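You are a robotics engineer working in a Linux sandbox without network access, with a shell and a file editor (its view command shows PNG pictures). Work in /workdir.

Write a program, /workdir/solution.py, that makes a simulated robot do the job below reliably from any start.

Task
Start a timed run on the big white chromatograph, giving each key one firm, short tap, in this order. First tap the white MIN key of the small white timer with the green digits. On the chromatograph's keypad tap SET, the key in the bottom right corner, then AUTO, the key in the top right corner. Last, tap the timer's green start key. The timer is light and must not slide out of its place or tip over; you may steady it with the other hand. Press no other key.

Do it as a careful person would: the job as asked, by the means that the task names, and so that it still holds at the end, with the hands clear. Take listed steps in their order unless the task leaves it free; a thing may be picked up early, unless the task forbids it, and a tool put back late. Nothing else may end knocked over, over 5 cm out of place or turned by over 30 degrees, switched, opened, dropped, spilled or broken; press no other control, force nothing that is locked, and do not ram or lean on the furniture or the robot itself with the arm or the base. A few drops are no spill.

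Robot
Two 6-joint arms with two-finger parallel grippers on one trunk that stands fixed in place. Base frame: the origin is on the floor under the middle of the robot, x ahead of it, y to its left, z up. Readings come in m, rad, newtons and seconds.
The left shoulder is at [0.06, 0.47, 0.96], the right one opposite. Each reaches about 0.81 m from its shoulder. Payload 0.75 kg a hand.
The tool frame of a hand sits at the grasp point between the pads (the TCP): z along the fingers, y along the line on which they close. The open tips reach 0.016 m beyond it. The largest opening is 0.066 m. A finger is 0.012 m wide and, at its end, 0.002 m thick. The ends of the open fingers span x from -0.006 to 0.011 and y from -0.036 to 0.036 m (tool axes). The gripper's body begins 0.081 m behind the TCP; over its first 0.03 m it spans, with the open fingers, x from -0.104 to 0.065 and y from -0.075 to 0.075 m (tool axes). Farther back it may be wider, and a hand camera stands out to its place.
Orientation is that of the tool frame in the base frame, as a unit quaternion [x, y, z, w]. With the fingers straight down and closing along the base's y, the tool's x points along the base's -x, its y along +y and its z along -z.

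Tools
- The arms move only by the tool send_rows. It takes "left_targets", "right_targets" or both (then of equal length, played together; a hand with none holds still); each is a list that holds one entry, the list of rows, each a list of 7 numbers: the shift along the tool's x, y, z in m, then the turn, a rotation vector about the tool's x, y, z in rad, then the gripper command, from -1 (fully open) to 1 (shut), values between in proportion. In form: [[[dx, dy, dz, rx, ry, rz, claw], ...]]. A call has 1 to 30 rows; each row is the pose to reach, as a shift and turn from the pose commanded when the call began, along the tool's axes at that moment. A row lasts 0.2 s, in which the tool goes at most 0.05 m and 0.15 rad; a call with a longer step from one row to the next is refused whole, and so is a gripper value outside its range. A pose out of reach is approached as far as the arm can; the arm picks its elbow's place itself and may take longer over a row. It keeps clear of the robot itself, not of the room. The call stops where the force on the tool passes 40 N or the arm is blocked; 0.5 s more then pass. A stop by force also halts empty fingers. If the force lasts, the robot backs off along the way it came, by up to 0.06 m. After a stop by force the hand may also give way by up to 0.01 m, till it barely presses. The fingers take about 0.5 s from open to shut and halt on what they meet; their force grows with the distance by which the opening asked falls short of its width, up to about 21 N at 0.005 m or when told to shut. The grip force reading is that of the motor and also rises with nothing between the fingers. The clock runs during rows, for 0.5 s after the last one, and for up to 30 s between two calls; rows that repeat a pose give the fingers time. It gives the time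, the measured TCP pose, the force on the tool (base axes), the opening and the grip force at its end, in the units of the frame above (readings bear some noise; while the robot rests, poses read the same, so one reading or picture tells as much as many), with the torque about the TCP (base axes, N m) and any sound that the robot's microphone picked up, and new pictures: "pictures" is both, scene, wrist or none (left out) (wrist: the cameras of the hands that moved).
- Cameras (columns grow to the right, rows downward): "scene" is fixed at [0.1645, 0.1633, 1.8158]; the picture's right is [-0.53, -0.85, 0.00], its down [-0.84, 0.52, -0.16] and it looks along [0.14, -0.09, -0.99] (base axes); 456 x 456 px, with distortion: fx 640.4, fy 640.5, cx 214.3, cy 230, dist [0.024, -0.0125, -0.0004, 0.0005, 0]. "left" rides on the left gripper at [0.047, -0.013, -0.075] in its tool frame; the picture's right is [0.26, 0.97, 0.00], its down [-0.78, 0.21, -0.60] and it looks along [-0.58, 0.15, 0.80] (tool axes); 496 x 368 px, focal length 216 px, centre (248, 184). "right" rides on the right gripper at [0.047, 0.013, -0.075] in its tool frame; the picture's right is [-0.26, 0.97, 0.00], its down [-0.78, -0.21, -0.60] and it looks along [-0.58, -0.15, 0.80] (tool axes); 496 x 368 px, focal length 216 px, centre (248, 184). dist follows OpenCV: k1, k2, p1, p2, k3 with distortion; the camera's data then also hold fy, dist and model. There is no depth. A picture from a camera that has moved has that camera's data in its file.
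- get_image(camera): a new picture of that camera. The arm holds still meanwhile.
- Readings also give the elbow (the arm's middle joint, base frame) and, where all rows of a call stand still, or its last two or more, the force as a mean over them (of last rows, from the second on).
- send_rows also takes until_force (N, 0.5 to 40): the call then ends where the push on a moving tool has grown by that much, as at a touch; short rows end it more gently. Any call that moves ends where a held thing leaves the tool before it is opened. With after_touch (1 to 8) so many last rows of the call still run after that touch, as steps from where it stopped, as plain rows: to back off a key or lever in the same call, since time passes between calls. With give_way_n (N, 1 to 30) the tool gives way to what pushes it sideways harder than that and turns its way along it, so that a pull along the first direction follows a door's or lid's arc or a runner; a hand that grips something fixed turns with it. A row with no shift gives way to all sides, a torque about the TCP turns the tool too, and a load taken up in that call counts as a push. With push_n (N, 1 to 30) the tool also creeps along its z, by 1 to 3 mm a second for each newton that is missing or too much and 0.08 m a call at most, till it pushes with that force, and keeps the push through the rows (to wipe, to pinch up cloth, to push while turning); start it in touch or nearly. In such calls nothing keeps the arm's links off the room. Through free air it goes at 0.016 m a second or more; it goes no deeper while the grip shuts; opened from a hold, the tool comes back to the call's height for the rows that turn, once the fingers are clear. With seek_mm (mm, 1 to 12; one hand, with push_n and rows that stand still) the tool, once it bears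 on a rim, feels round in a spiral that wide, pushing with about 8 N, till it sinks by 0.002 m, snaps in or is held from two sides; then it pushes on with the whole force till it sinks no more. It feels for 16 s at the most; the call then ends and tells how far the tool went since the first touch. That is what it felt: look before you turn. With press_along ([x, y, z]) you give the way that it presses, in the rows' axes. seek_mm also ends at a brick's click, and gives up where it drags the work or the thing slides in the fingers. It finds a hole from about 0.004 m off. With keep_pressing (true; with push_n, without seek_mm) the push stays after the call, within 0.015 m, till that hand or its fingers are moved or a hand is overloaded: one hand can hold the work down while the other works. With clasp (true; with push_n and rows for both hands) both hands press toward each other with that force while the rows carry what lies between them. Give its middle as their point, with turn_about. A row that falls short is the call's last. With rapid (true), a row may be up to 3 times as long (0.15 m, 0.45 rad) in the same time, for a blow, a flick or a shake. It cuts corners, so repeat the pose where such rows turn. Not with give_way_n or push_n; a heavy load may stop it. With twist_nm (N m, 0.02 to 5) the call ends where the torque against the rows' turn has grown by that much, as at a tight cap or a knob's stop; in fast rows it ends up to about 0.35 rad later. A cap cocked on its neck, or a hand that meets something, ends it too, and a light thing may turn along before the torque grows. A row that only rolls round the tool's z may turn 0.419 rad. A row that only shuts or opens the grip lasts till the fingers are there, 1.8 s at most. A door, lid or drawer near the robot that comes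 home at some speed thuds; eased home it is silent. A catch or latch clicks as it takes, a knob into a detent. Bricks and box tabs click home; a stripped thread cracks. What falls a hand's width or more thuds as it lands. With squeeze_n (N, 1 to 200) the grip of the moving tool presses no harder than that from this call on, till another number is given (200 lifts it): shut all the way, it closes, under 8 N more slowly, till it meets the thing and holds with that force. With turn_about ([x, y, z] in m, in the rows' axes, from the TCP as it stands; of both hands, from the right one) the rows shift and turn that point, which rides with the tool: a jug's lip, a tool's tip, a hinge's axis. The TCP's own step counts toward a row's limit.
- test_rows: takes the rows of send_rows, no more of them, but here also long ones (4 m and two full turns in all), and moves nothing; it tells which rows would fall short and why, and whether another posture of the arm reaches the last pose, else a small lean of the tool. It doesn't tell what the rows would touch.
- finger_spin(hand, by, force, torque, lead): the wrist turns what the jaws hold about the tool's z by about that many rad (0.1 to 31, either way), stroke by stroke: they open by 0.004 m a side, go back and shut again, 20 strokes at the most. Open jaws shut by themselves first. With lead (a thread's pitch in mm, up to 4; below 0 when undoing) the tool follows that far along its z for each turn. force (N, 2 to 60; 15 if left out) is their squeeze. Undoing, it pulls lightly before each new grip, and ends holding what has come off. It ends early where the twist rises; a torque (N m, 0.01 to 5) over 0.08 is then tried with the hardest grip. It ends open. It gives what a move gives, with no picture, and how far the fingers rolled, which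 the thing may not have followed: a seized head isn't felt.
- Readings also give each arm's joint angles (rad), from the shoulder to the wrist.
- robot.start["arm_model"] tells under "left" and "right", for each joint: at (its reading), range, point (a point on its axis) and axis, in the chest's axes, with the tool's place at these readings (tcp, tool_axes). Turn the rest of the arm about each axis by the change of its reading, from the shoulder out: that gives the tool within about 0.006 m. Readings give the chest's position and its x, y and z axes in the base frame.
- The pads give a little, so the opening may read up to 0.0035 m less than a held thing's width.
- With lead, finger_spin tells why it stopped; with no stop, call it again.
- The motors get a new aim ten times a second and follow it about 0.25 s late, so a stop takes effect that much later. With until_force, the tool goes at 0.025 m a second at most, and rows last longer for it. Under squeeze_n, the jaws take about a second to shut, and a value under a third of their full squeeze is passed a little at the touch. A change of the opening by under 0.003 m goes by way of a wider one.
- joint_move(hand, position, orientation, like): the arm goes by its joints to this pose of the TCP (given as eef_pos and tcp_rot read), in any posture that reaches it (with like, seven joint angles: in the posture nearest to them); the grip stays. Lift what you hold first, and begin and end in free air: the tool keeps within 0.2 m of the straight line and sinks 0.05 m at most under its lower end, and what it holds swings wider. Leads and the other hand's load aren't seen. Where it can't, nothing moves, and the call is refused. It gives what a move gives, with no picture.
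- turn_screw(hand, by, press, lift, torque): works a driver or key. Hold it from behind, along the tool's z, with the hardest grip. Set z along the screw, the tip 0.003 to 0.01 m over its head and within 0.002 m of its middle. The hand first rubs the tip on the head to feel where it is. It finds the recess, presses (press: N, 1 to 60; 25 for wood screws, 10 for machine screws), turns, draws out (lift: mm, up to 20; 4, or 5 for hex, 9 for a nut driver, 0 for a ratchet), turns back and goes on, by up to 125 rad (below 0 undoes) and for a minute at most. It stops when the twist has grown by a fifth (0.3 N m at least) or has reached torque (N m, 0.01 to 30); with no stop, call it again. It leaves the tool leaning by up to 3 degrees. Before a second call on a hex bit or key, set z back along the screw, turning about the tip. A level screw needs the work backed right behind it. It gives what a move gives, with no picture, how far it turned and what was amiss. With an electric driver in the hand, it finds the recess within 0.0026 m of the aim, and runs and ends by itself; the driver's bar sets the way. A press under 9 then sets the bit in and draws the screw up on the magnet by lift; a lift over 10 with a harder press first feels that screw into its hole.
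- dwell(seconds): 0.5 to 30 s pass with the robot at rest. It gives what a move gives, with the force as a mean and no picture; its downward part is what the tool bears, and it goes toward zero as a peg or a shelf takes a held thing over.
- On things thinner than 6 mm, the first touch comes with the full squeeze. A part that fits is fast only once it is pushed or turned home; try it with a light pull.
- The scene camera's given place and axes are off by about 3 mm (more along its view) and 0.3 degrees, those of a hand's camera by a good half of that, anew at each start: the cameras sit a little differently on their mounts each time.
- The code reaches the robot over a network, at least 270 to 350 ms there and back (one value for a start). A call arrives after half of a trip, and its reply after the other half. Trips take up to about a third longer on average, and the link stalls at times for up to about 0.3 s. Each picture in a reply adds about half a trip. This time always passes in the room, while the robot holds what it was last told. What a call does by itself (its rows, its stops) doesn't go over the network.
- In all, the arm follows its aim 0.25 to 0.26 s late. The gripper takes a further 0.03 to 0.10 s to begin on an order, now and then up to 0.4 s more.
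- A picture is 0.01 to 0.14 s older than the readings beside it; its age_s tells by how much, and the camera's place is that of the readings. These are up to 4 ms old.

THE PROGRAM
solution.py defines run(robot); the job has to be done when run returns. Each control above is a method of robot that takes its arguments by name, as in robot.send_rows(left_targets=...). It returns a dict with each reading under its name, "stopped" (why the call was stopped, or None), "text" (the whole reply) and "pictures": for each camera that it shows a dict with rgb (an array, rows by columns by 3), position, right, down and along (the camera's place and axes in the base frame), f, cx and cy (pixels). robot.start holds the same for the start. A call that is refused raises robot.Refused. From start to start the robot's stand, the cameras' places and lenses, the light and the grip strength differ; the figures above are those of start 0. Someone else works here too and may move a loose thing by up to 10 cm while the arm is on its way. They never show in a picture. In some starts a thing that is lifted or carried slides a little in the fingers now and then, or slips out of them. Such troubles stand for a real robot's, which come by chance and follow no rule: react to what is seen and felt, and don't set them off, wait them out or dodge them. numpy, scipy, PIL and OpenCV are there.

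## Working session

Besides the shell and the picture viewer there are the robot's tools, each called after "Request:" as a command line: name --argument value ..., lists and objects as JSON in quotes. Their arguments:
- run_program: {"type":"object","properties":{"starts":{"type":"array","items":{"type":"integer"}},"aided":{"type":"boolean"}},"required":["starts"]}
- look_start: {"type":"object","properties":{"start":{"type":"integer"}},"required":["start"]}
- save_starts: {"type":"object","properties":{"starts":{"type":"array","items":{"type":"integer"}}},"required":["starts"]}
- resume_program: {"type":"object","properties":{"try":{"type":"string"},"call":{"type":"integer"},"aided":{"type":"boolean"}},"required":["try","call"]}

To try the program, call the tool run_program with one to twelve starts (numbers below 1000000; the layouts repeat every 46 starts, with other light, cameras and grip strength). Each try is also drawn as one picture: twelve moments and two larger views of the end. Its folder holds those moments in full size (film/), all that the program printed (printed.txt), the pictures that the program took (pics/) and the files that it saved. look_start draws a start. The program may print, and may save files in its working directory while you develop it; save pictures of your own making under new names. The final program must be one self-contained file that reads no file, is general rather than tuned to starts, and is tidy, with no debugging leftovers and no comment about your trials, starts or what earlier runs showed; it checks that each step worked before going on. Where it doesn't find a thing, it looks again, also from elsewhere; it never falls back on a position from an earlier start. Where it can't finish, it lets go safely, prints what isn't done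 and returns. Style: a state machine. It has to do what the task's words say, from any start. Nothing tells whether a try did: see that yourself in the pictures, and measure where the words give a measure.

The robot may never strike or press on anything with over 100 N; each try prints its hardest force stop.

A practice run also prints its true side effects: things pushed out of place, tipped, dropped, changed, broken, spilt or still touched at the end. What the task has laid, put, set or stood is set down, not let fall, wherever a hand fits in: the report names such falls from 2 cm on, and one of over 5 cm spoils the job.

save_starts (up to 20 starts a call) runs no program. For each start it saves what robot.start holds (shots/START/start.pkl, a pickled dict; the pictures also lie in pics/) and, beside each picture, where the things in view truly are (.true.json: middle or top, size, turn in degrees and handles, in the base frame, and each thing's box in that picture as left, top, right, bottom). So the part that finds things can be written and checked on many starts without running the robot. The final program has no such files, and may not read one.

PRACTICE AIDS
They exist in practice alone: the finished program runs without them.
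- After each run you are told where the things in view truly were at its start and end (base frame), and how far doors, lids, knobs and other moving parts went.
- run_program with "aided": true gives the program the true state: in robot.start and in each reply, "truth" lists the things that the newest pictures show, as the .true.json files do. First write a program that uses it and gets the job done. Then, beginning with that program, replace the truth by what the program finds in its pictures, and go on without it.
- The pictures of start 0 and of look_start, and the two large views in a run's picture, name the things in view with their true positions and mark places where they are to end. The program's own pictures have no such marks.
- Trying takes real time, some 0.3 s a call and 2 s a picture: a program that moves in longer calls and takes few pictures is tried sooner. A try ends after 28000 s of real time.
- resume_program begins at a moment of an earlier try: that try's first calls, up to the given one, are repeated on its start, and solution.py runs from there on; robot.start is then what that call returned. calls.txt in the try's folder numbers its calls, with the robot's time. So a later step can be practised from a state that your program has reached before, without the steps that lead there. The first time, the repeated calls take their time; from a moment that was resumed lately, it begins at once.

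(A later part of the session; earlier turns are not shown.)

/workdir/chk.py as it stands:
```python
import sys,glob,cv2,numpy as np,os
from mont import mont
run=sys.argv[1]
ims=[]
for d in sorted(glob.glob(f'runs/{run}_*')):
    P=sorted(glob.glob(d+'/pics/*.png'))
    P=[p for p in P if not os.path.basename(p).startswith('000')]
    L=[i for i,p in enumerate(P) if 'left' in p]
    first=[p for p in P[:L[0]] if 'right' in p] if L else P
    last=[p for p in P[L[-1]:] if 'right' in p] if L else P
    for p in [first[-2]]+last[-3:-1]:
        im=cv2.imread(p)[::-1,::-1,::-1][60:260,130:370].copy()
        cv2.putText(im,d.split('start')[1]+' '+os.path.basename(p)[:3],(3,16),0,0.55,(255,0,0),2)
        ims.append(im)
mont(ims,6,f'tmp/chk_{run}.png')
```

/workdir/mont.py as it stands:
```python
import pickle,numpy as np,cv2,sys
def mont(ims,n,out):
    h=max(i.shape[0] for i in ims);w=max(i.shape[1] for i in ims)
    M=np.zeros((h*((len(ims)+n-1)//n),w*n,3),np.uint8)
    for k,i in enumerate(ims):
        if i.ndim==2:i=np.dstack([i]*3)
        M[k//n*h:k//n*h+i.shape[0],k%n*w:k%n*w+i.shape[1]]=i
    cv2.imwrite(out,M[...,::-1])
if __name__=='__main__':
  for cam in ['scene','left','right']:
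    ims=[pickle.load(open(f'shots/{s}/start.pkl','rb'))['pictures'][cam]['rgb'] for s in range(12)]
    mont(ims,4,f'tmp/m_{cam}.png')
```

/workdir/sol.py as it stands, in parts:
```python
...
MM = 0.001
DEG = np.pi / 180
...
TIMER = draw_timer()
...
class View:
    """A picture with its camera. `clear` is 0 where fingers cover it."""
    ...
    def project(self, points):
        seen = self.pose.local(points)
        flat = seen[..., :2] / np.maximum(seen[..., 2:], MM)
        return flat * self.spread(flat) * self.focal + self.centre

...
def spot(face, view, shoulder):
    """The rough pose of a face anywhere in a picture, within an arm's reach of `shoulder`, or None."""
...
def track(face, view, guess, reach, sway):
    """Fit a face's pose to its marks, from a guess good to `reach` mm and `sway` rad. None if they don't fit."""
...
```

View /workdir/tmp/chk_037.png

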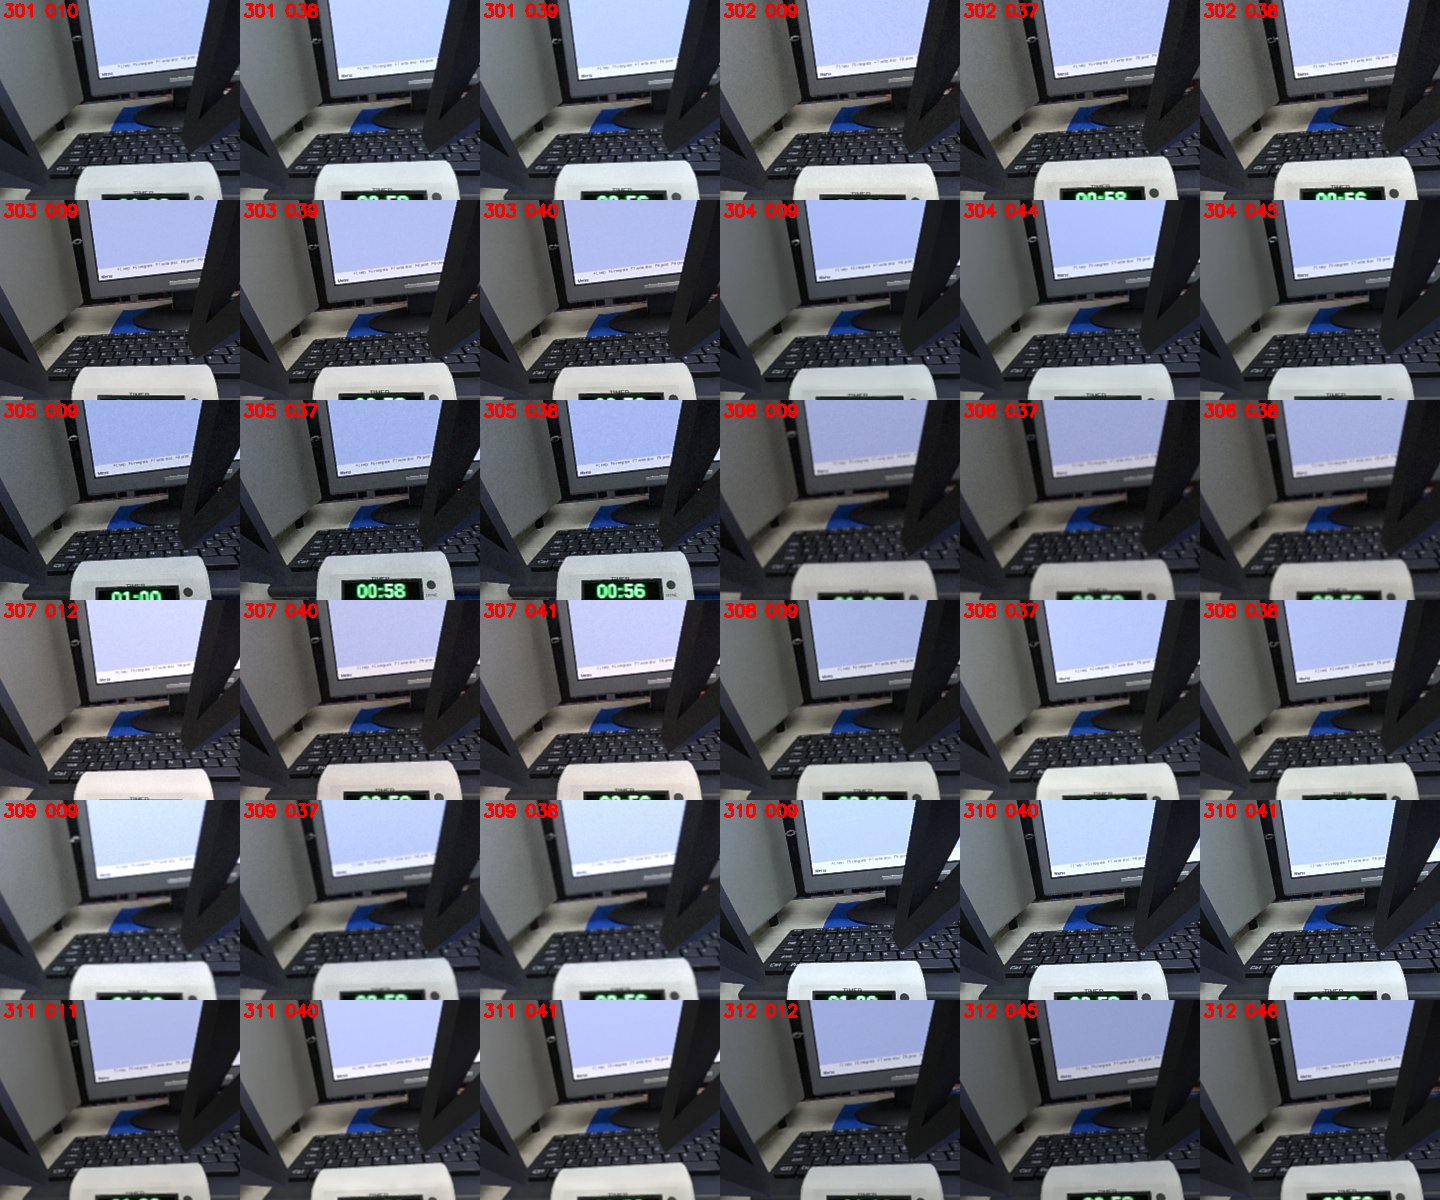

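```bash
cd /workdir && sed -i 's/\[60:260,130:370\]/[225:345,170:380]/' chk.py && python3 chk.py 037 && python3 - <<'E'
import cv2
from mont import mont
ims=[]
for s,ns in ((304,'034_right 037_right 038_right 040_right 041_right 044_right'),(312,'019_left 021_left 022_left 025_left 026_left 027_left')):
    for n in ns.split():
        im=cv2.imread(f'runs/037_start{s}/pics/{n}.png')[::-1,::-1,::-1].copy()
        cv2.putText(im,f'{s} {n}',(3,16),0,0.55,(255,0,0),2);ims.append(im)
mont(ims,3,'tmp/a.png')
E
```

```text
(no output)
```

View /workdir/tmp/chk_037.png

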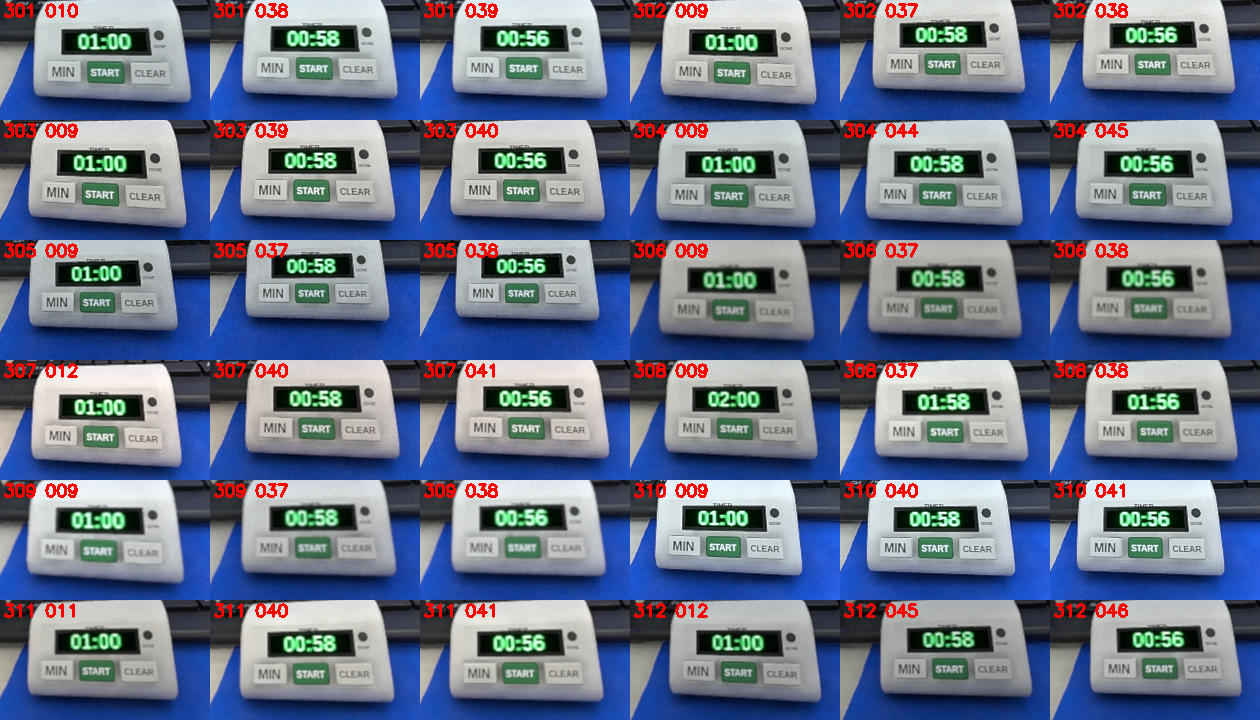

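View /workdir/tmp/a.png

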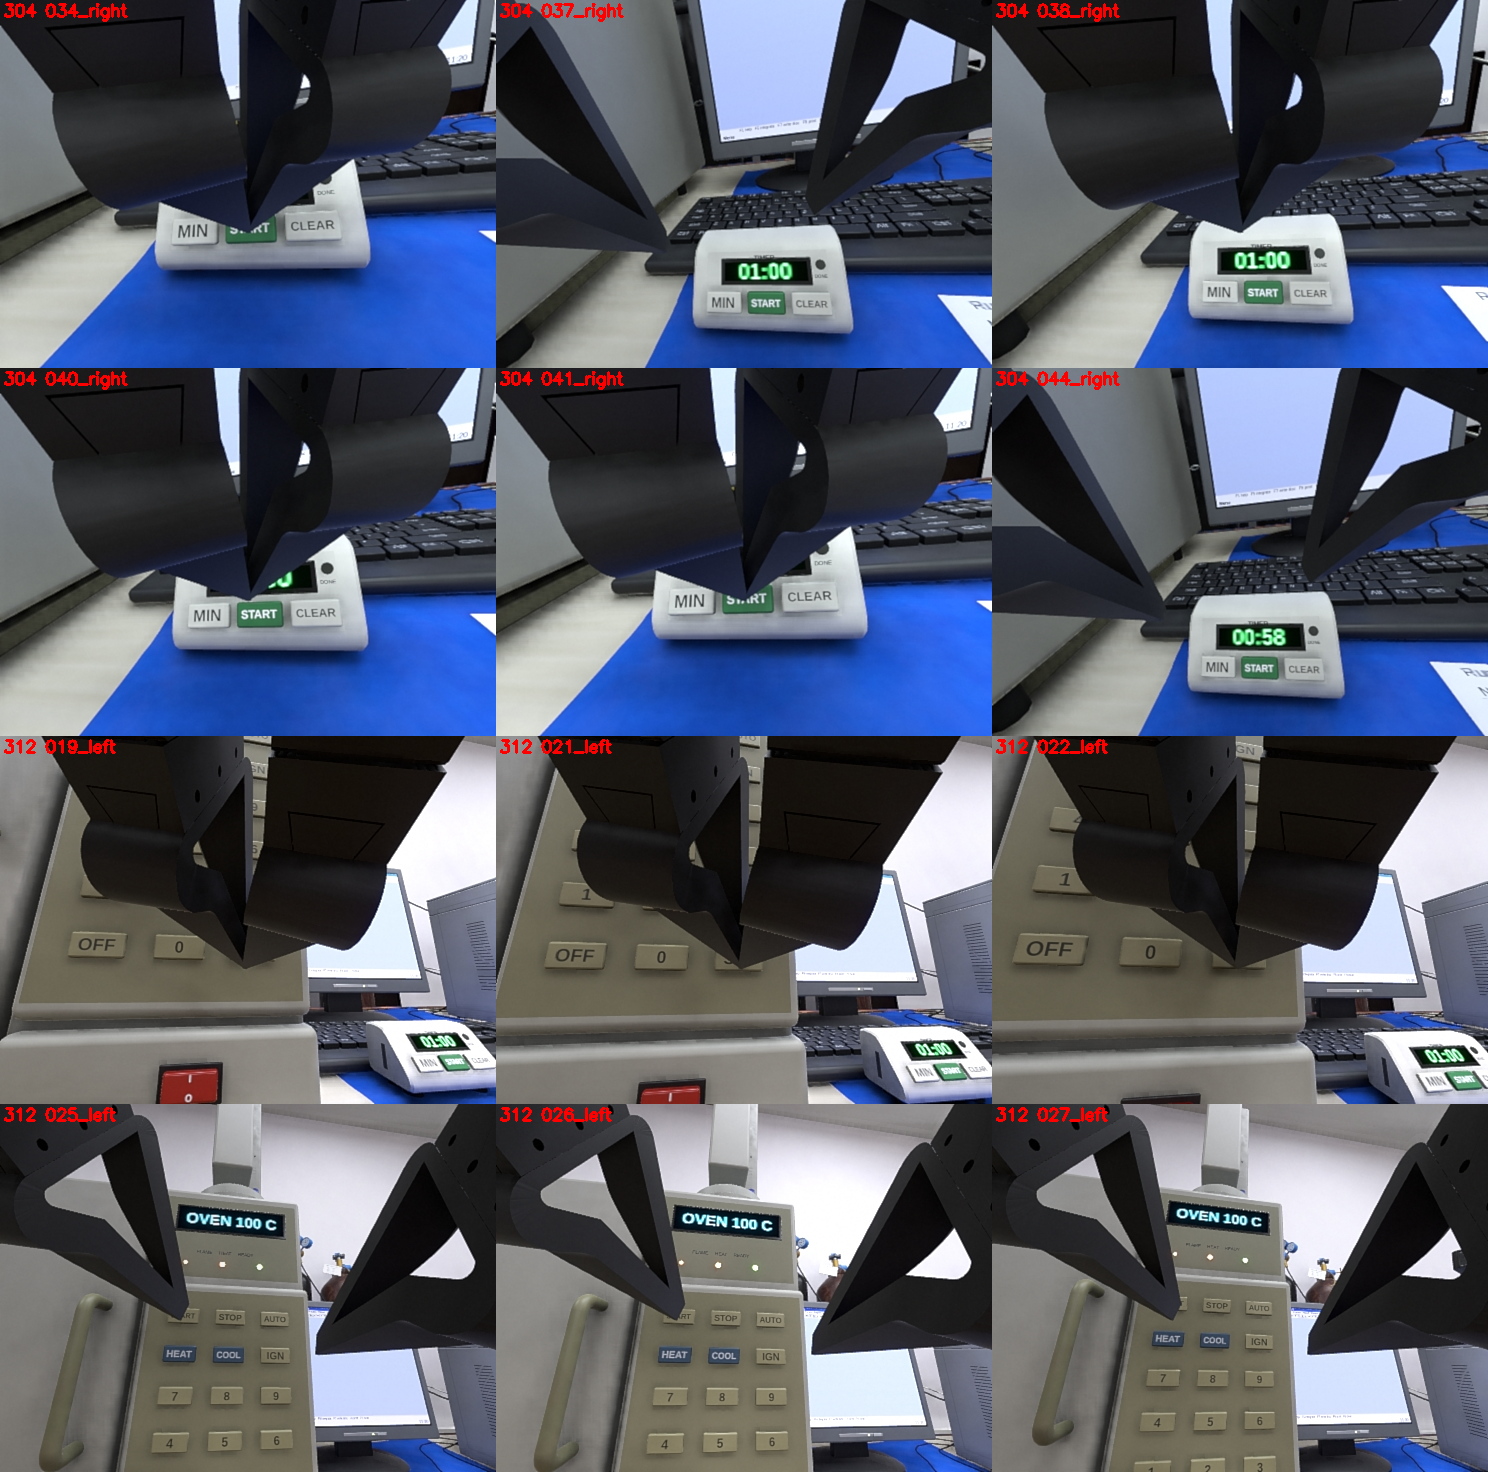

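```bash
cd /workdir && python3 - <<'E'
import pickle,glob,numpy as np
np.set_printoptions(precision=1,suppress=True,linewidth=200)
for f in sorted(glob.glob('runs/*/res.pkl')):
    try:R=pickle.load(open(f,'rb'))
    except Exception as e: print(f,e);continue
    T=[r for r in R if isinstance(r,dict) and r.get('k') in('MIN','START') and 'c' in r]
    if not T: continue
    at=[r.get('at') for r in T]
    s=''
    if at[0] is not None:
        s=' '.join('%d:%s'%(i,(np.array(at[i])*1000)[:2]) for i in (0,3,8,15,30,60,len(at)-1) if i<len(at) and at[i] is not None)
    print(f.split('/')[1],len(T),''.join(str(r['c']) for r in T[:60]),s)
E
```

```text
020_start20 5 11111 
020_start22 5 11111 
020_start24 5 11111 
035_start101 67 212121111122112212311112221212101121222113212111222212112110 0:[501.   0.] 3:[504.   2.] 8:[505.   3.] 15:[505.   4.] 30:[507.   7.] 60:[509.  10.] 66:[510.  11.]
035_start105 60 121211210102221212110102221112132022123122202111122012121222 0:[552. -50.] 3:[553. -49.] 8:[555. -48.] 15:[555. -48.] 30:[556. -48.] 59:[557. -47.]
035_start106 62 212222222212210112111122111211121122311111121111221122222111 0:[501. -50.] 3:[502. -50.] 8:[503. -49.] 15:[505. -49.] 30:[505. -48.] 60:[506. -48.] 61:[506. -48.]
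035_start107 66 111022202122211211011101232122011111111102121112111112112121 0:[501.   0.] 3:[502.   1.] 8:[503.   1.] 15:[505.   2.] 30:[505.   2.] 60:[506.   3.] 65:[506.   3.]
035_start108 66 212222122212212111211212122101121112221221121111112110112121 0:[551. -50.] 3:[553. -49.] 8:[554. -49.] 15:[555. -48.] 30:[556. -47.] 60:[556. -47.] 65:[557. -46.]
035_start109 66 112012212021221110211111201211122111101221211111112111111112 0:[502. -50.] 3:[502. -49.] 8:[503. -49.] 15:[505. -48.] 30:[505. -48.] 60:[506. -48.] 65:[506. -48.]
036_start101 150 112222111122211121111212122211211121112111112222112212112131 0:[501.   0.] 3:[503.   2.] 8:[505.   4.] 15:[505.   4.] 30:[505.   5.] 60:[506.   8.] 149:[509.  11.]
036_start102 150 122211211121111111111211222221111111121211121101112111111111 0:[552. -50.] 3:[553. -49.] 8:[554. -48.] 15:[555. -47.] 30:[555. -46.] 60:[556. -42.] 149:[559. -34.]
036_start103 150 112101122121111120122111111211111212112212111120112211121121 0:[502. -50.] 3:[502. -49.] 8:[504. -48.] 15:[505. -47.] 30:[505. -47.] 60:[506. -46.] 149:[508. -42.]
036_start110 149 121121111021111111112111112011221122121112111111112111212112 0:[501.   0.] 3:[503.   1.] 8:[504.   2.] 15:[504.   3.] 30:[505.   4.] 60:[505.   6.] 148:[507.  10.]
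036_start111 150 112111222100010022101120202220021111113112111021111121100012 0:[551. -50.] 3:[552. -50.] 8:[554. -49.] 15:[554. -49.] 30:[554. -48.] 60:[555. -47.] 149:[557. -42.]
036_start112 150 122211121110111111201122111112110121212221111121212222211101 0:[503. -49.] 3:[504. -48.] 8:[505. -47.] 15:[505. -47.] 30:[505. -46.] 60:[506. -44.] 149:[507. -42.]
```

```bash
cd /workdir && python3 - <<'E'
import pickle,glob,numpy as np,json
np.set_printoptions(precision=1,suppress=True,linewidth=200)
for f in sorted(glob.glob('runs/03[56]*/res.pkl')):
    R=pickle.load(open(f,'rb'));T=[r for r in R if 'd' in r];d0=0
    for i,r in enumerate(T):
        nx=T[i+1]['d'] if i+1<len(T) else None
        if nx is not None and (nx-d0)%10==2 and (r['d']-d0)%10>2: r['d']=(d0+1)%10
        r['inc']=(r['d']-d0)%10;d0=r['d']
    print(f.split('/')[1],''.join(str(r['inc']) if r['inc']!=1 else '.' for r in T[:95]))
for f in glob.glob('shots/1/pics/*true.json')+glob.glob('shots/0/pics/*true.json'):
    J=json.load(open(f));J=J if isinstance(J,list) else J.get('things',J)
    print(f,[t['name'] for t in J if 'key on' not in t['name']])
    for t in J:
        if 'timer' in t['name'] or 'keyboard' in t['name']: print('  ',t)
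E
ls runs | cut -c1-3 | uniq -c | tr '\n' ' '; ls runs/02[5-9]_* runs/03[0-4]_* | grep pkl | sort | uniq -c; nproc
```

```text
035_start101 ...............................0................2...2......020.....
035_start105 ...................................................0........
035_start106 ........................................2.....................
035_start107 ...0...0.......2......0................................2..........
035_start108 .....................................................0..2.........
035_start109 .........0.......0.......0..2........0............................
036_start101 ....................................................................................2..........
036_start102 ........................................................................................2......
036_start103 ....0..........................................0...............................................
036_start110 ............................................................0.............................0.0..
036_start111 .......2..00020....0...0..2..................0.........00...............0.........20...........
036_start112 2..........0........................................2............2........2........2.........0.
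shots/1/pics/000_scene.true.json ['timer min key', 'timer start key', 'sampler carousel']
   {'name': 'timer min key', 'centre': [0.551, -0.05, 0.738], 'handles': [[0.549, -0.05, 0.739]], 'moves': 'slides', 'axis': [0.8, 0.0, -0.6], 'now': -0.0, 'shut_open': [0.0, 0.002], 'box': [254, 114, 270, 122]}
   {'name': 'timer start key', 'centre': [0.551, -0.08, 0.738], 'handles': [[0.549, -0.08, 0.739]], 'moves': 'slides', 'axis': [0.8, 0.0, -0.6], 'now': -0.0, 'shut_open': [0.0, 0.002], 'box': [272, 114, 287, 121]}
shots/1/pics/000_right.true.json ['timer min key', 'timer start key', 'sampler carousel']
   {'name': 'timer min key', 'centre': [0.551, -0.05, 0.738], 'handles': [[0.549, -0.05, 0.739]], 'moves': 'slides', 'axis': [0.8, 0.0, -0.6], 'now': -0.0, 'shut_open': [0.0, 0.002], 'box': [289, 165, 301, 172]}
   {'name': 'timer start key', 'centre': [0.551, -0.08, 0.738], 'handles': [[0.549, -0.08, 0.739]], 'moves': 'slides', 'axis': [0.8, 0.0, -0.6], 'now': -0.0, 'shut_open': [0.0, 0.002], 'box': [278, 167, 289, 174]}
shots/1/pics/000_left.true.json ['timer min key', 'timer start key', 'sampler carousel']
   {'name': 'timer min key', 'centre': [0.551, -0.05, 0.738], 'handles': [[0.549, -0.05, 0.739]], 'moves': 'slides', 'axis': [0.8, 0.0, -0.6], 'now': -0.0, 'shut_open': [0.0, 0.002]}
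   {'name': 'timer start key', 'centre': [0.551, -0.08, 0.738], 'handles': [[0.549, -0.08, 0.739]], 'moves': 'slides', 'axis': [0.8, 0.0, -0.6], 'now': -0.0, 'shut_open': [0.0, 0.002]}
shots/0/pics/000_scene.true.json ['timer min key', 'timer start key', 'wash vial', 'sampler carousel']
   {'name': 'timer min key', 'centre': [0.501, 0.0, 0.738], 'handles': [[0.499, 0.0, 0.739]], 'moves': 'slides', 'axis': [0.8, 0.0, -0.6], 'now': -0.0, 'shut_open': [0.0, 0.002], 'box': [181, 113, 196, 127]}
   {'name': 'timer start key', 'centre': [0.501, -0.03, 0.738], 'handles': [[0.499, -0.03, 0.739]], 'moves': 'slides', 'axis': [0.8, 0.0, -0.6], 'now': -0.0, 'shut_open': [0.0, 0.002], 'box': [196, 104, 211, 117]}
shots/0/pics/000_right.true.json ['timer min key', 'timer start key', 'wash vial', 'sampler carousel']
   {'name': 'timer min key', 'centre': [0.501, 0.0, 0.738], 'handles': [[0.499, 0.0, 0.739]], 'moves': 'slides', 'axis': [0.8, 0.0, -0.6], 'now': -0.0, 'shut_open': [0.0, 0.002], 'box': [284, 153, 296, 161]}
   {'name': 'timer start key', 'centre': [0.501, -0.03, 0.738], 'handles': [[0.499, -0.03, 0.739]], 'moves': 'slides', 'axis': [0.8, 0.0, -0.6], 'now': -0.0, 'shut_open': [0.0, 0.002], 'box': [272, 156, 283, 164]}
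shots/0/pics/000_left.true.json ['timer min key', 'timer start key', 'wash vial', 'sampler carousel']
   {'name': 'timer min key', 'centre': [0.501, 0.0, 0.738], 'handles': [[0.499, 0.0, 0.739]], 'moves': 'slides', 'axis': [0.8, 0.0, -0.6], 'now': -0.0, 'shut_open': [0.0, 0.002], 'box': [61, 93, 77, 102]}
   {'name': 'timer start key', 'centre': [0.501, -0.03, 0.738], 'handles': [[0.499, -0.03, 0.739]], 'moves': 'slides', 'axis': [0.8, 0.0, -0.6], 'now': -0.0, 'shut_open': [0.0, 0.002], 'box': [44, 90, 61, 99]}
      1 002       1 003       1 004       8 007       1 008       1 009       1 010       4 011       3 012       5 013       3 014       3 015       6 016       4 017       4 018       4 019       3 020       6 021       4 022       4 023      12 024       1 030       1 031       2 032       3 033       2 034       6 035       6 036      12 037       7 log.pkl
      2 res.pkl
2ls: cannot access 'runs/02[5-9]_*': No such file or directory
```

View /workdir/runs/037_start308/film.png

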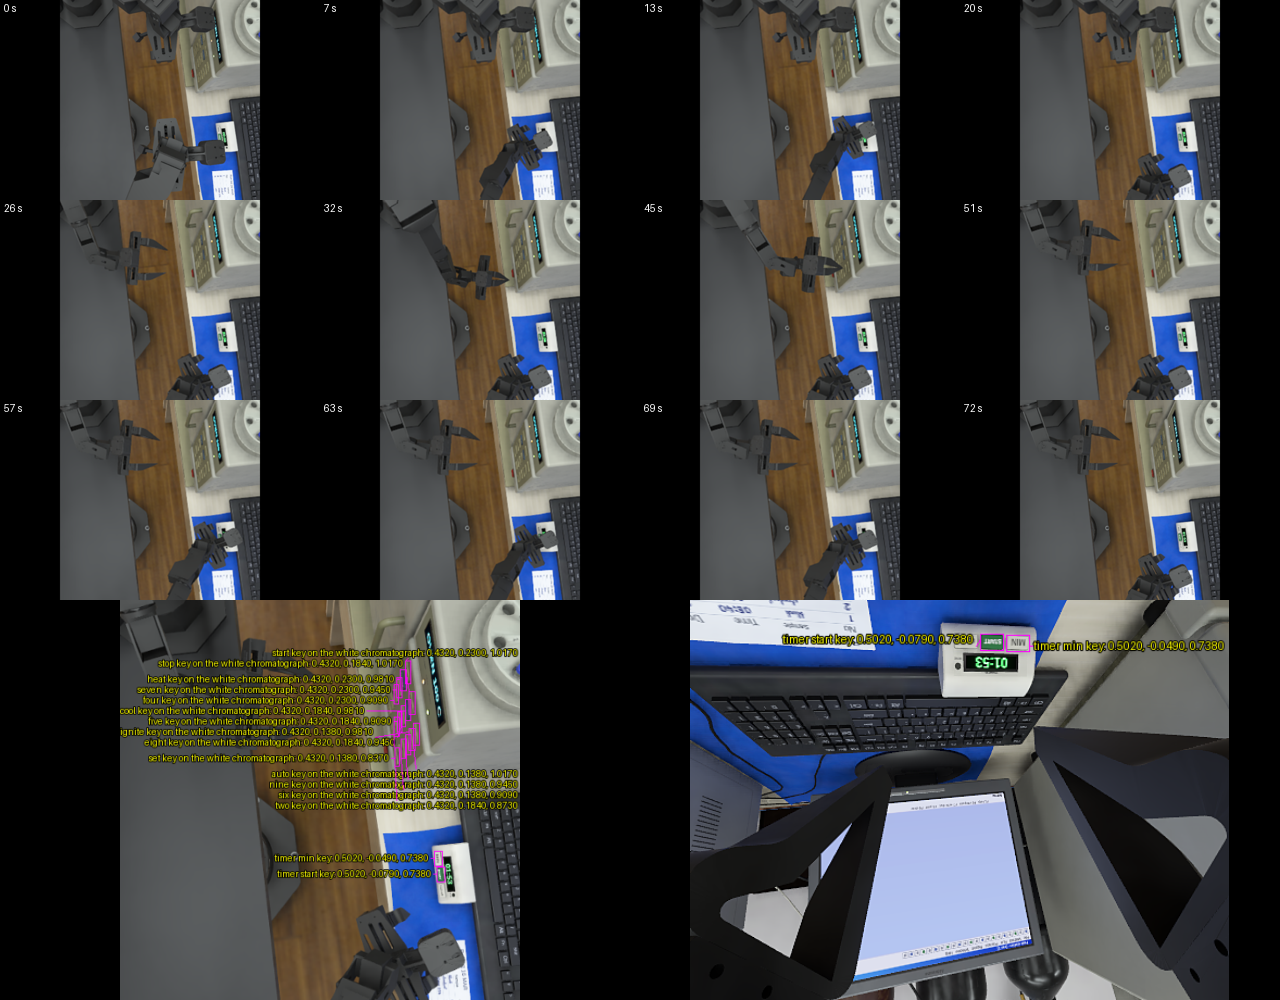

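```bash
cd /workdir && python3 - <<'E'
import pickle,glob,numpy as np,collections
C=collections.Counter()
for f in sorted(glob.glob('runs/03[56]*/res.pkl')):
    R=pickle.load(open(f,'rb'));T=[r for r in R if 'd' in r];d0=0
    for i,r in enumerate(T):
        nx=T[i+1]['d'] if i+1<len(T) else None
        if nx is not None and (nx-d0)%10==2 and (r['d']-d0)%10>2: r['d']=(d0+1)%10
        r['inc']=(r['d']-d0)%10;d0=r['d']
    for r in T[:92]: C[r['c'],r['inc'],bool(r['stop'])]+=1
print(sorted(C.items()))
print(np.round(np.array(T[5]['rows']['right_targets'][0])*1000,1))
E
grep -h -o "P=dict(.*" x[3-9].py x1[0-2].py | cut -c1-260; python3 res13.py 035 | grep -E "^MIN|^miss|^2count" | cut -c1-250;  python3 res13.py 036 | grep -E "^MIN" | cut -c1-250; tail -1 runs/036_start101/calls.txt; ls -l --time-style=full-iso runs/036_start101/solution.py runs/036_start1*/res.pkl x14.py | cut -c30-; df -h . | tail -1
```

```text
[((0, 0, False), 27), ((0, 0, True), 1), ((0, 1, False), 33), ((1, 1, False), 533), ((1, 1, True), 4), ((1, 2, False), 8), ((2, 1, False), 309), ((2, 1, True), 3), ((2, 2, False), 11), ((3, 1, False), 8), ((3, 1, True), 2)]
[[ 7.70e+00 -4.10e+00  1.34e+01 -1.00e-01  2.00e-01  0.00e+00  1.00e+03]
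 [ 1.08e+01 -5.30e+00  1.90e+01 -2.00e-01  3.00e-01  0.00e+00  1.00e+03]
 [-4.71e+01  4.40e+00 -6.11e+01 -1.01e+01 -1.47e+01  1.11e+01  1.00e+03]]
P=dict(way=rng.uniform(56,78),a=rng.uniform(-3.5,0.5),b=rng.uniform(-9,-5),ow=rng.uniform(35,95),ol=rng.uniform(40,100),up=rng.uniform(-1,3),pitch=rng.uniform(50,66))
P=dict(way=rng.uniform(56,72),a=rng.uniform(-4,2),b=rng.uniform(-7,-3.5),sl=rng.uniform(-.9,1),ow=rng.uniform(35,80),ol=rng.uniform(50,78),oy=rng.uniform(-20,40),wy=rng.uniform(-20,30))
P=dict(way=rng.uniform(54,70),a=rng.uniform(-4,0),b=rng.uniform(-9.5,-6),ow=rng.uniform(52,80),ol=rng.uniform(62,80),oy=rng.uniform(-60,5),wy=rng.uniform(-35,15))
P=dict(key=n//50,way=rng.uniform(-10,10),a=rng.uniform(-4,0),b=rng.uniform(-10,-5),ow=rng.uniform(-25,25),ol=rng.uniform(40,70),oy=rng.uniform(-25,25),wy=rng.uniform(-12,12))
P=dict(P),c=(o.get('heard') or '').count('click'),stop=o['stopped']));del r.log[20:-1];return out
P=dict(P),c=(o.get('heard') or '').count('click'),stop=o['stopped']));del r.log[20:-1];_pk.dump(res,open('res.pkl','wb'));r.short.clear();return out
P=dict(P),c=(o.get('heard') or '').count('click'),stop=o['stopped'],text=o['text'],dt=o['time']-t0,f0=f0,tip=(j.panel.local(a.tool.place(TIP))-j.key)/MM));del r.log[20:-1];return State.RETREAT
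MIN noclick 26/387 0:-3.26 pitch:+0.08 yaw:-0.26 roll:+0.46 way:+0.06 wy:-0.13 depth:-1.04 ow:-0.19 oy:-0.23 ol:+0.18 n:-0.19 se 0.22
MIN 2click 156/361 0:-0.31 pitch:-0.27 yaw:-0.40 roll:+0.01 way:+0.54 wy:+0.00 depth:+0.08 ow:+0.14 oy:+0.07 ol:-0.11 n:-0.22 se 0.12
MIN stop 10/387 0:-5.27 pitch:+0.71 yaw:-1.21 roll:+0.87 way:+0.13 wy:+0.12 depth:-0.13 ow:+0.19 oy:+1.00 ol:+0.16 n:+0.46 se 0.37
miss 12/387 0:-4.89 pitch:+0.41 yaw:-1.22 roll:+0.80 way:-0.01 wy:+0.09 depth:-0.60 ow:+0.02 oy:+0.17 ol:+0.79 n:-0.10 se 0.33
2count 8/375 0:-5.86 pitch:+1.60 yaw:-0.36 roll:+0.94 way:+0.30 wy:+0.10 depth:-0.86 ow:+0.71 oy:-0.30 ol:+0.27 n:+0.96 se 0.43
MIN noclick 54/899 0:-4.46 pitch:-0.43 yaw:+1.75 roll:-0.65 way:+0.13 wy:-0.25 depth:-0.90 ow:-0.37 oy:+0.19 ol:-0.10 up:-0.45 flat:+0.05 n:-0.15 se 0.18
MIN 2click 276/845 0:-0.81 pitch:-0.71 yaw:+0.49 roll:-0.37 way:+0.54 wy:+0.06 depth:-0.15 ow:+0.32 oy:-0.15 ol:-0.01 up:+0.10 flat:-0.60 n:-0.04 se 0.08
MIN stop 1/899 [[49.1, 21.1, -4.2, 67.7, -17.7, 9.3, 63.6, -21.2, 62.2, -1.1, -0.0, 147.0]]
1053 1999.1 s send_rows
65 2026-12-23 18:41:09.472112008 +0000 runs/036_start101/res.pkl
29 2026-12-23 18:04:19.916915192 +0000 runs/036_start101/solution.py
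64 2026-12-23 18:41:04.687824825 +0000 runs/036_start102/res.pkl
64 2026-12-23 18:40:41.879823863 +0000 runs/036_start103/res.pkl
22 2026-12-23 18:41:16.070605577 +0000 runs/036_start110/res.pkl
64 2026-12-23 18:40:08.247822444 +0000 runs/036_start111/res.pkl
03 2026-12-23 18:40:32.746878680 +0000 runs/036_start112/res.pkl
72 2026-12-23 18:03:35.364103235 +0000 x14.py
/dev/vda        252G  7.5G   74G  10% /
```

```bash
cd /workdir && cat x12.py | cut -c1-330; echo ------; cat x3.py | cut -c1-260; echo -----; cat x5.py | cut -c1-300; for d in runs/01[1-5]_* runs/03[34]_*; do echo $d $(wc -l < $d/printed.txt); done | tr '\n' ';'
```

```text
def _hook(j,r):
    rng=np.random.default_rng(int(abs(r.start['pictures']['scene']['position'][0])*1e6))
    j.steps=[STEPS[0]]*60
    res=[];aim=j.aim;P={}
    def am():
        P.update(mode=len(res)%2,way=rng.uniform(45,68),F=rng.uniform(1.5,7),s=rng.uniform(1,4),N=int(rng.integers(4,8)))
        j.station=AT_TIMER._replace(way=heading_for(P['way'],-4))
        j.steps=[s._replace(station=j.station) for s in j.steps]
        return aim()
    def tp():
        j.attitude=j.arm.tool.axes;a=j.arm;t0=r.log[-1][2]['time'];f0=r.log[-1][2]['right_contact_force']
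        back=.022*unit(j.stance@j.station.rebound)
        if P['mode']:
            ps=[j.before(j.key,d*MM) for d in np.arange(8,-9,-P['s'])]
            o=a.play(ps+[ps[-1].moved(back)],until_force=P['F'],after_touch=1)
        else:
            p=j.before(j.key,8*MM)
            o=a.play([p]*P['N']+[p.moved(back),p.moved(2*back)],push_n=P['F'],press_along=((j.stance@j.station.way)@a.tool.axes).tolist())
        j.taps+=1
        res.append(dict(P=dict(P),c=(o.get('heard') or '').count('click'),stop=o['stopped'],text=o['text'],dt=o['time']-t0,f0=f0,tip=(j.panel.local(a.tool.place(TIP))-j.key)/MM));del r.log[20:-1];return State.RETREAT
    def tk():
        res[-1].update(d=read_digit(j.arm.view,j.panel,MINUTES),at=([t for t in r.log[-1][2].get('truth') or [] if t['name']=='timer min key'] or [{}])[0].get('centre'));_pk.dump(res,open('res.pkl','wb'));r.short.clear();return True
    j.give_up=lambda:State.DONE;j.tap=tp;j.tap_took=tk;j.aim=am;del APPROACH[0]
------

def run(robot):
    r=_Rec(robot);res=[]
    PROF={'A':(68,[-1,-7,60]),'B':(68,[0,-9,60]),'C':(68,[-9,60]),'D':(62,[-1,-8,60])}
    seed=int(abs(robot.start['pictures']['scene']['position'][0])*1e4)
    try:
        j=Job(r);kn='timer min key'
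        j.find();j.survey()
        key=TIMER.keys['MIN'];B=lambda d:j.before(key,d*MM)
        APPROACH[:]=APPROACH[1:]
        def T(o): return ([t for t in o.get('truth') or [] if t['name']==kn] or [{}])[0]
        def C(o): return (o.get('heard') or '').count('click')
        def look():
            j.station=AT_TIMER
            j.arm.move(j.before(key+[.015,0,0],0.075),grip=OPEN);j.follow_panel(15,3*DEG,3)
            return read_minutes(j.arm.view,j.panel),j.arm.view.flatten(j.panel,-11,-20,22,18,0)[0]
        look()
        for n in range(40):
            name=list(PROF)[(n+seed)%len(PROF)];way,p=PROF[name]
            j.station=AT_TIMER._replace(way=pointing(way,0)[:,2])
            j.aim();j.attitude=j.arm.tool.axes
            o=j.arm.play([B(d) for d in p],rapid=True)
            d,im=look()
            res.append(dict(p=name,c=C(o),co=0,now=None,stop=o['stopped'],d=d,im=im,at=T(r.log[-1][2]).get('centre')))
    except Exception: print(_tb.format_exc()[-200:])
    finally: _pk.dump(res,open('res.pkl','wb'))
-----

def play2(self, poses, scales, **options):
    joints, lean = self.joints, self.lean
    origin = self.command(joints, lean)
    rows = []
    for pose,sc in zip(poses,scales):
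        step = self.inverse(pose, joints) - joints
        joints, lean = joints + step, np.where(np.abs(step) > 2e-4, np.sign(step), lean)
        shift, by = origin.way_to(self.command(joints, lean*sc))
        rows.append([*(shift @ origin.axes).tolist(), *(by @ origin.axes).tolist(), self.grip])
    reply = self.robot.send_rows(**{f"{self.side}_targets": [rows]}, **options)
    self.lean = np.zeros(6) if reply["stopped"] else lean
    self.take_readings(reply)
    return reply

def run(robot):
    r=_Rec(robot);res=[]
    rng=np.random.default_rng(int(abs(robot.start['pictures']['scene']['position'][0])*1e6))
    try:
        j=Job(r);kn='timer min key'
        j.find();j.survey()
        key=TIMER.keys['MIN'].copy()
        APPROACH[:]=APPROACH[1:]
        def T(o): return ([t for t in o.get('truth') or [] if t['name']==kn] or [{}])[0]
        def C(o): return (o.get('heard') or '').count('click')
        def look():
            j.station=AT_TIMER;j.choose_attitude()
            j.arm.move(j.before(key+[.015,0,0],0.075),grip=OPEN);j.follow_panel(15,3*DEG,3)
            v=copy(j.arm.view);v.grey=v.rgb[...,0].astype(np.float32)/255
            return read_minutes(j.arm.view,j.panel),v.flatten(j.panel,0,-20,44,18,0)[0]
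        look()
        for n in range(80):
            P=dict(way=rng.uniform(56,72),a=rng.uniform(-4,2),b=rng.uniform(-7,-3.5),sl=rng.uniform(-.9,1),ow=rng.uniform(35,80),ol=rng.uniform(50,78),oy=rng.uniform(-20,40),wy=rng.uniform(-20,30))
            j.station=AT_TIMER._replace(way=pointing(P['way'],P['wy'])[:,2])
            k=TIMER.keys['MIN']=key-[0,1.5*MM,0]
            j.aim();j.attitude=j.arm.tool.axes
            tip=j.panel.local(j.arm.tool.place(TIP))-key
            o=play2(j.arm,[j.before(k,P['a']*MM),j.before(k,P['b']*MM),j.before(k,P['b']*MM),j.before(k,0).moved(-P['ol']*MM*pointing(P['ow'],P['oy'])[:,2])],[1,1,np.array([1,P['sl'],1,1,1,1]),1],rapid=True)
            d,im=look()
            res.append(dict(P=P,c=C(o),stop=o['stopped'],d=d,im=im,tip=tip,at=T(r.log[-1][2]).get('centre')));del r.log[:-1]
    except Exception: print(_tb.format_exc()[-200:])
    finally: _pk.dump(res,open('res.pkl','wb'))
runs/011_start1 8;runs/011_start2 8;runs/011_start8 8;runs/011_start9 8;runs/012_start1 0;runs/012_start8 0;runs/012_start9 0;runs/013_start1 0;runs/013_start2 0;runs/013_start3 0;runs/013_start5 0;runs/013_start9 0;runs/014_start1 5;runs/014_start5 2;runs/014_start9 2;runs/015_start3 0;runs/015_start4 0;runs/015_start5 0;runs/033_start101 9;runs/033_start102 9;runs/033_start106 9;runs/034_start101 8;runs/034_start102 3;
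```

```bash
cd /workdir && cat > g3.py <<'E'
import json,cv2,numpy as np
from sol import *
from mont import mont
def load(p):
    J=json.load(open(p+'.json'));J=J.get('camera',J) if isinstance(J.get('camera'),dict) else J
    J['rgb']=cv2.imread(p+'.png')[...,::-1];return J
if __name__=='__main__':
  ims=[]
  for p,sh in(('runs/037_start312/pics/019_left',[.06,.47,.96]),('runs/037_start312/pics/048_right',[.06,-.47,.96])):
    v=View(load(p));g=spot(TIMER,v,np.array(sh));f=track(TIMER,v,g,12,8*DEG);f=track(TIMER,v,f.pose,4,8*DEG);P=f.pose
    st=P.axes@TIMER.level_axes.T
    c=v.project(P.at).astype(int);S=5
    im=cv2.resize(v.rgb,None,fx=S,fy=S,interpolation=cv2.INTER_CUBIC)
    for y in(50,-50):
        pts=np.array([[-8,y,-19],[-8,y,-14],[26,y,30],[50,y,30],[50,y,-19]])*MM@st.T+P.at
        cv2.polylines(im,[((v.project(pts)+.5)*S).astype(np.int32)],True,(255,0,0),1)
    x0=max(0,min(c[0]-80,496-150));y0=max(0,c[1]-50)
    ims.append(im[y0*S:(y0+130)*S,x0*S:(x0+150)*S][::-1,::-1])
  mont(ims,2,'tmp/a.png')
E
python3 g3.py
```

```text
(no output)
```

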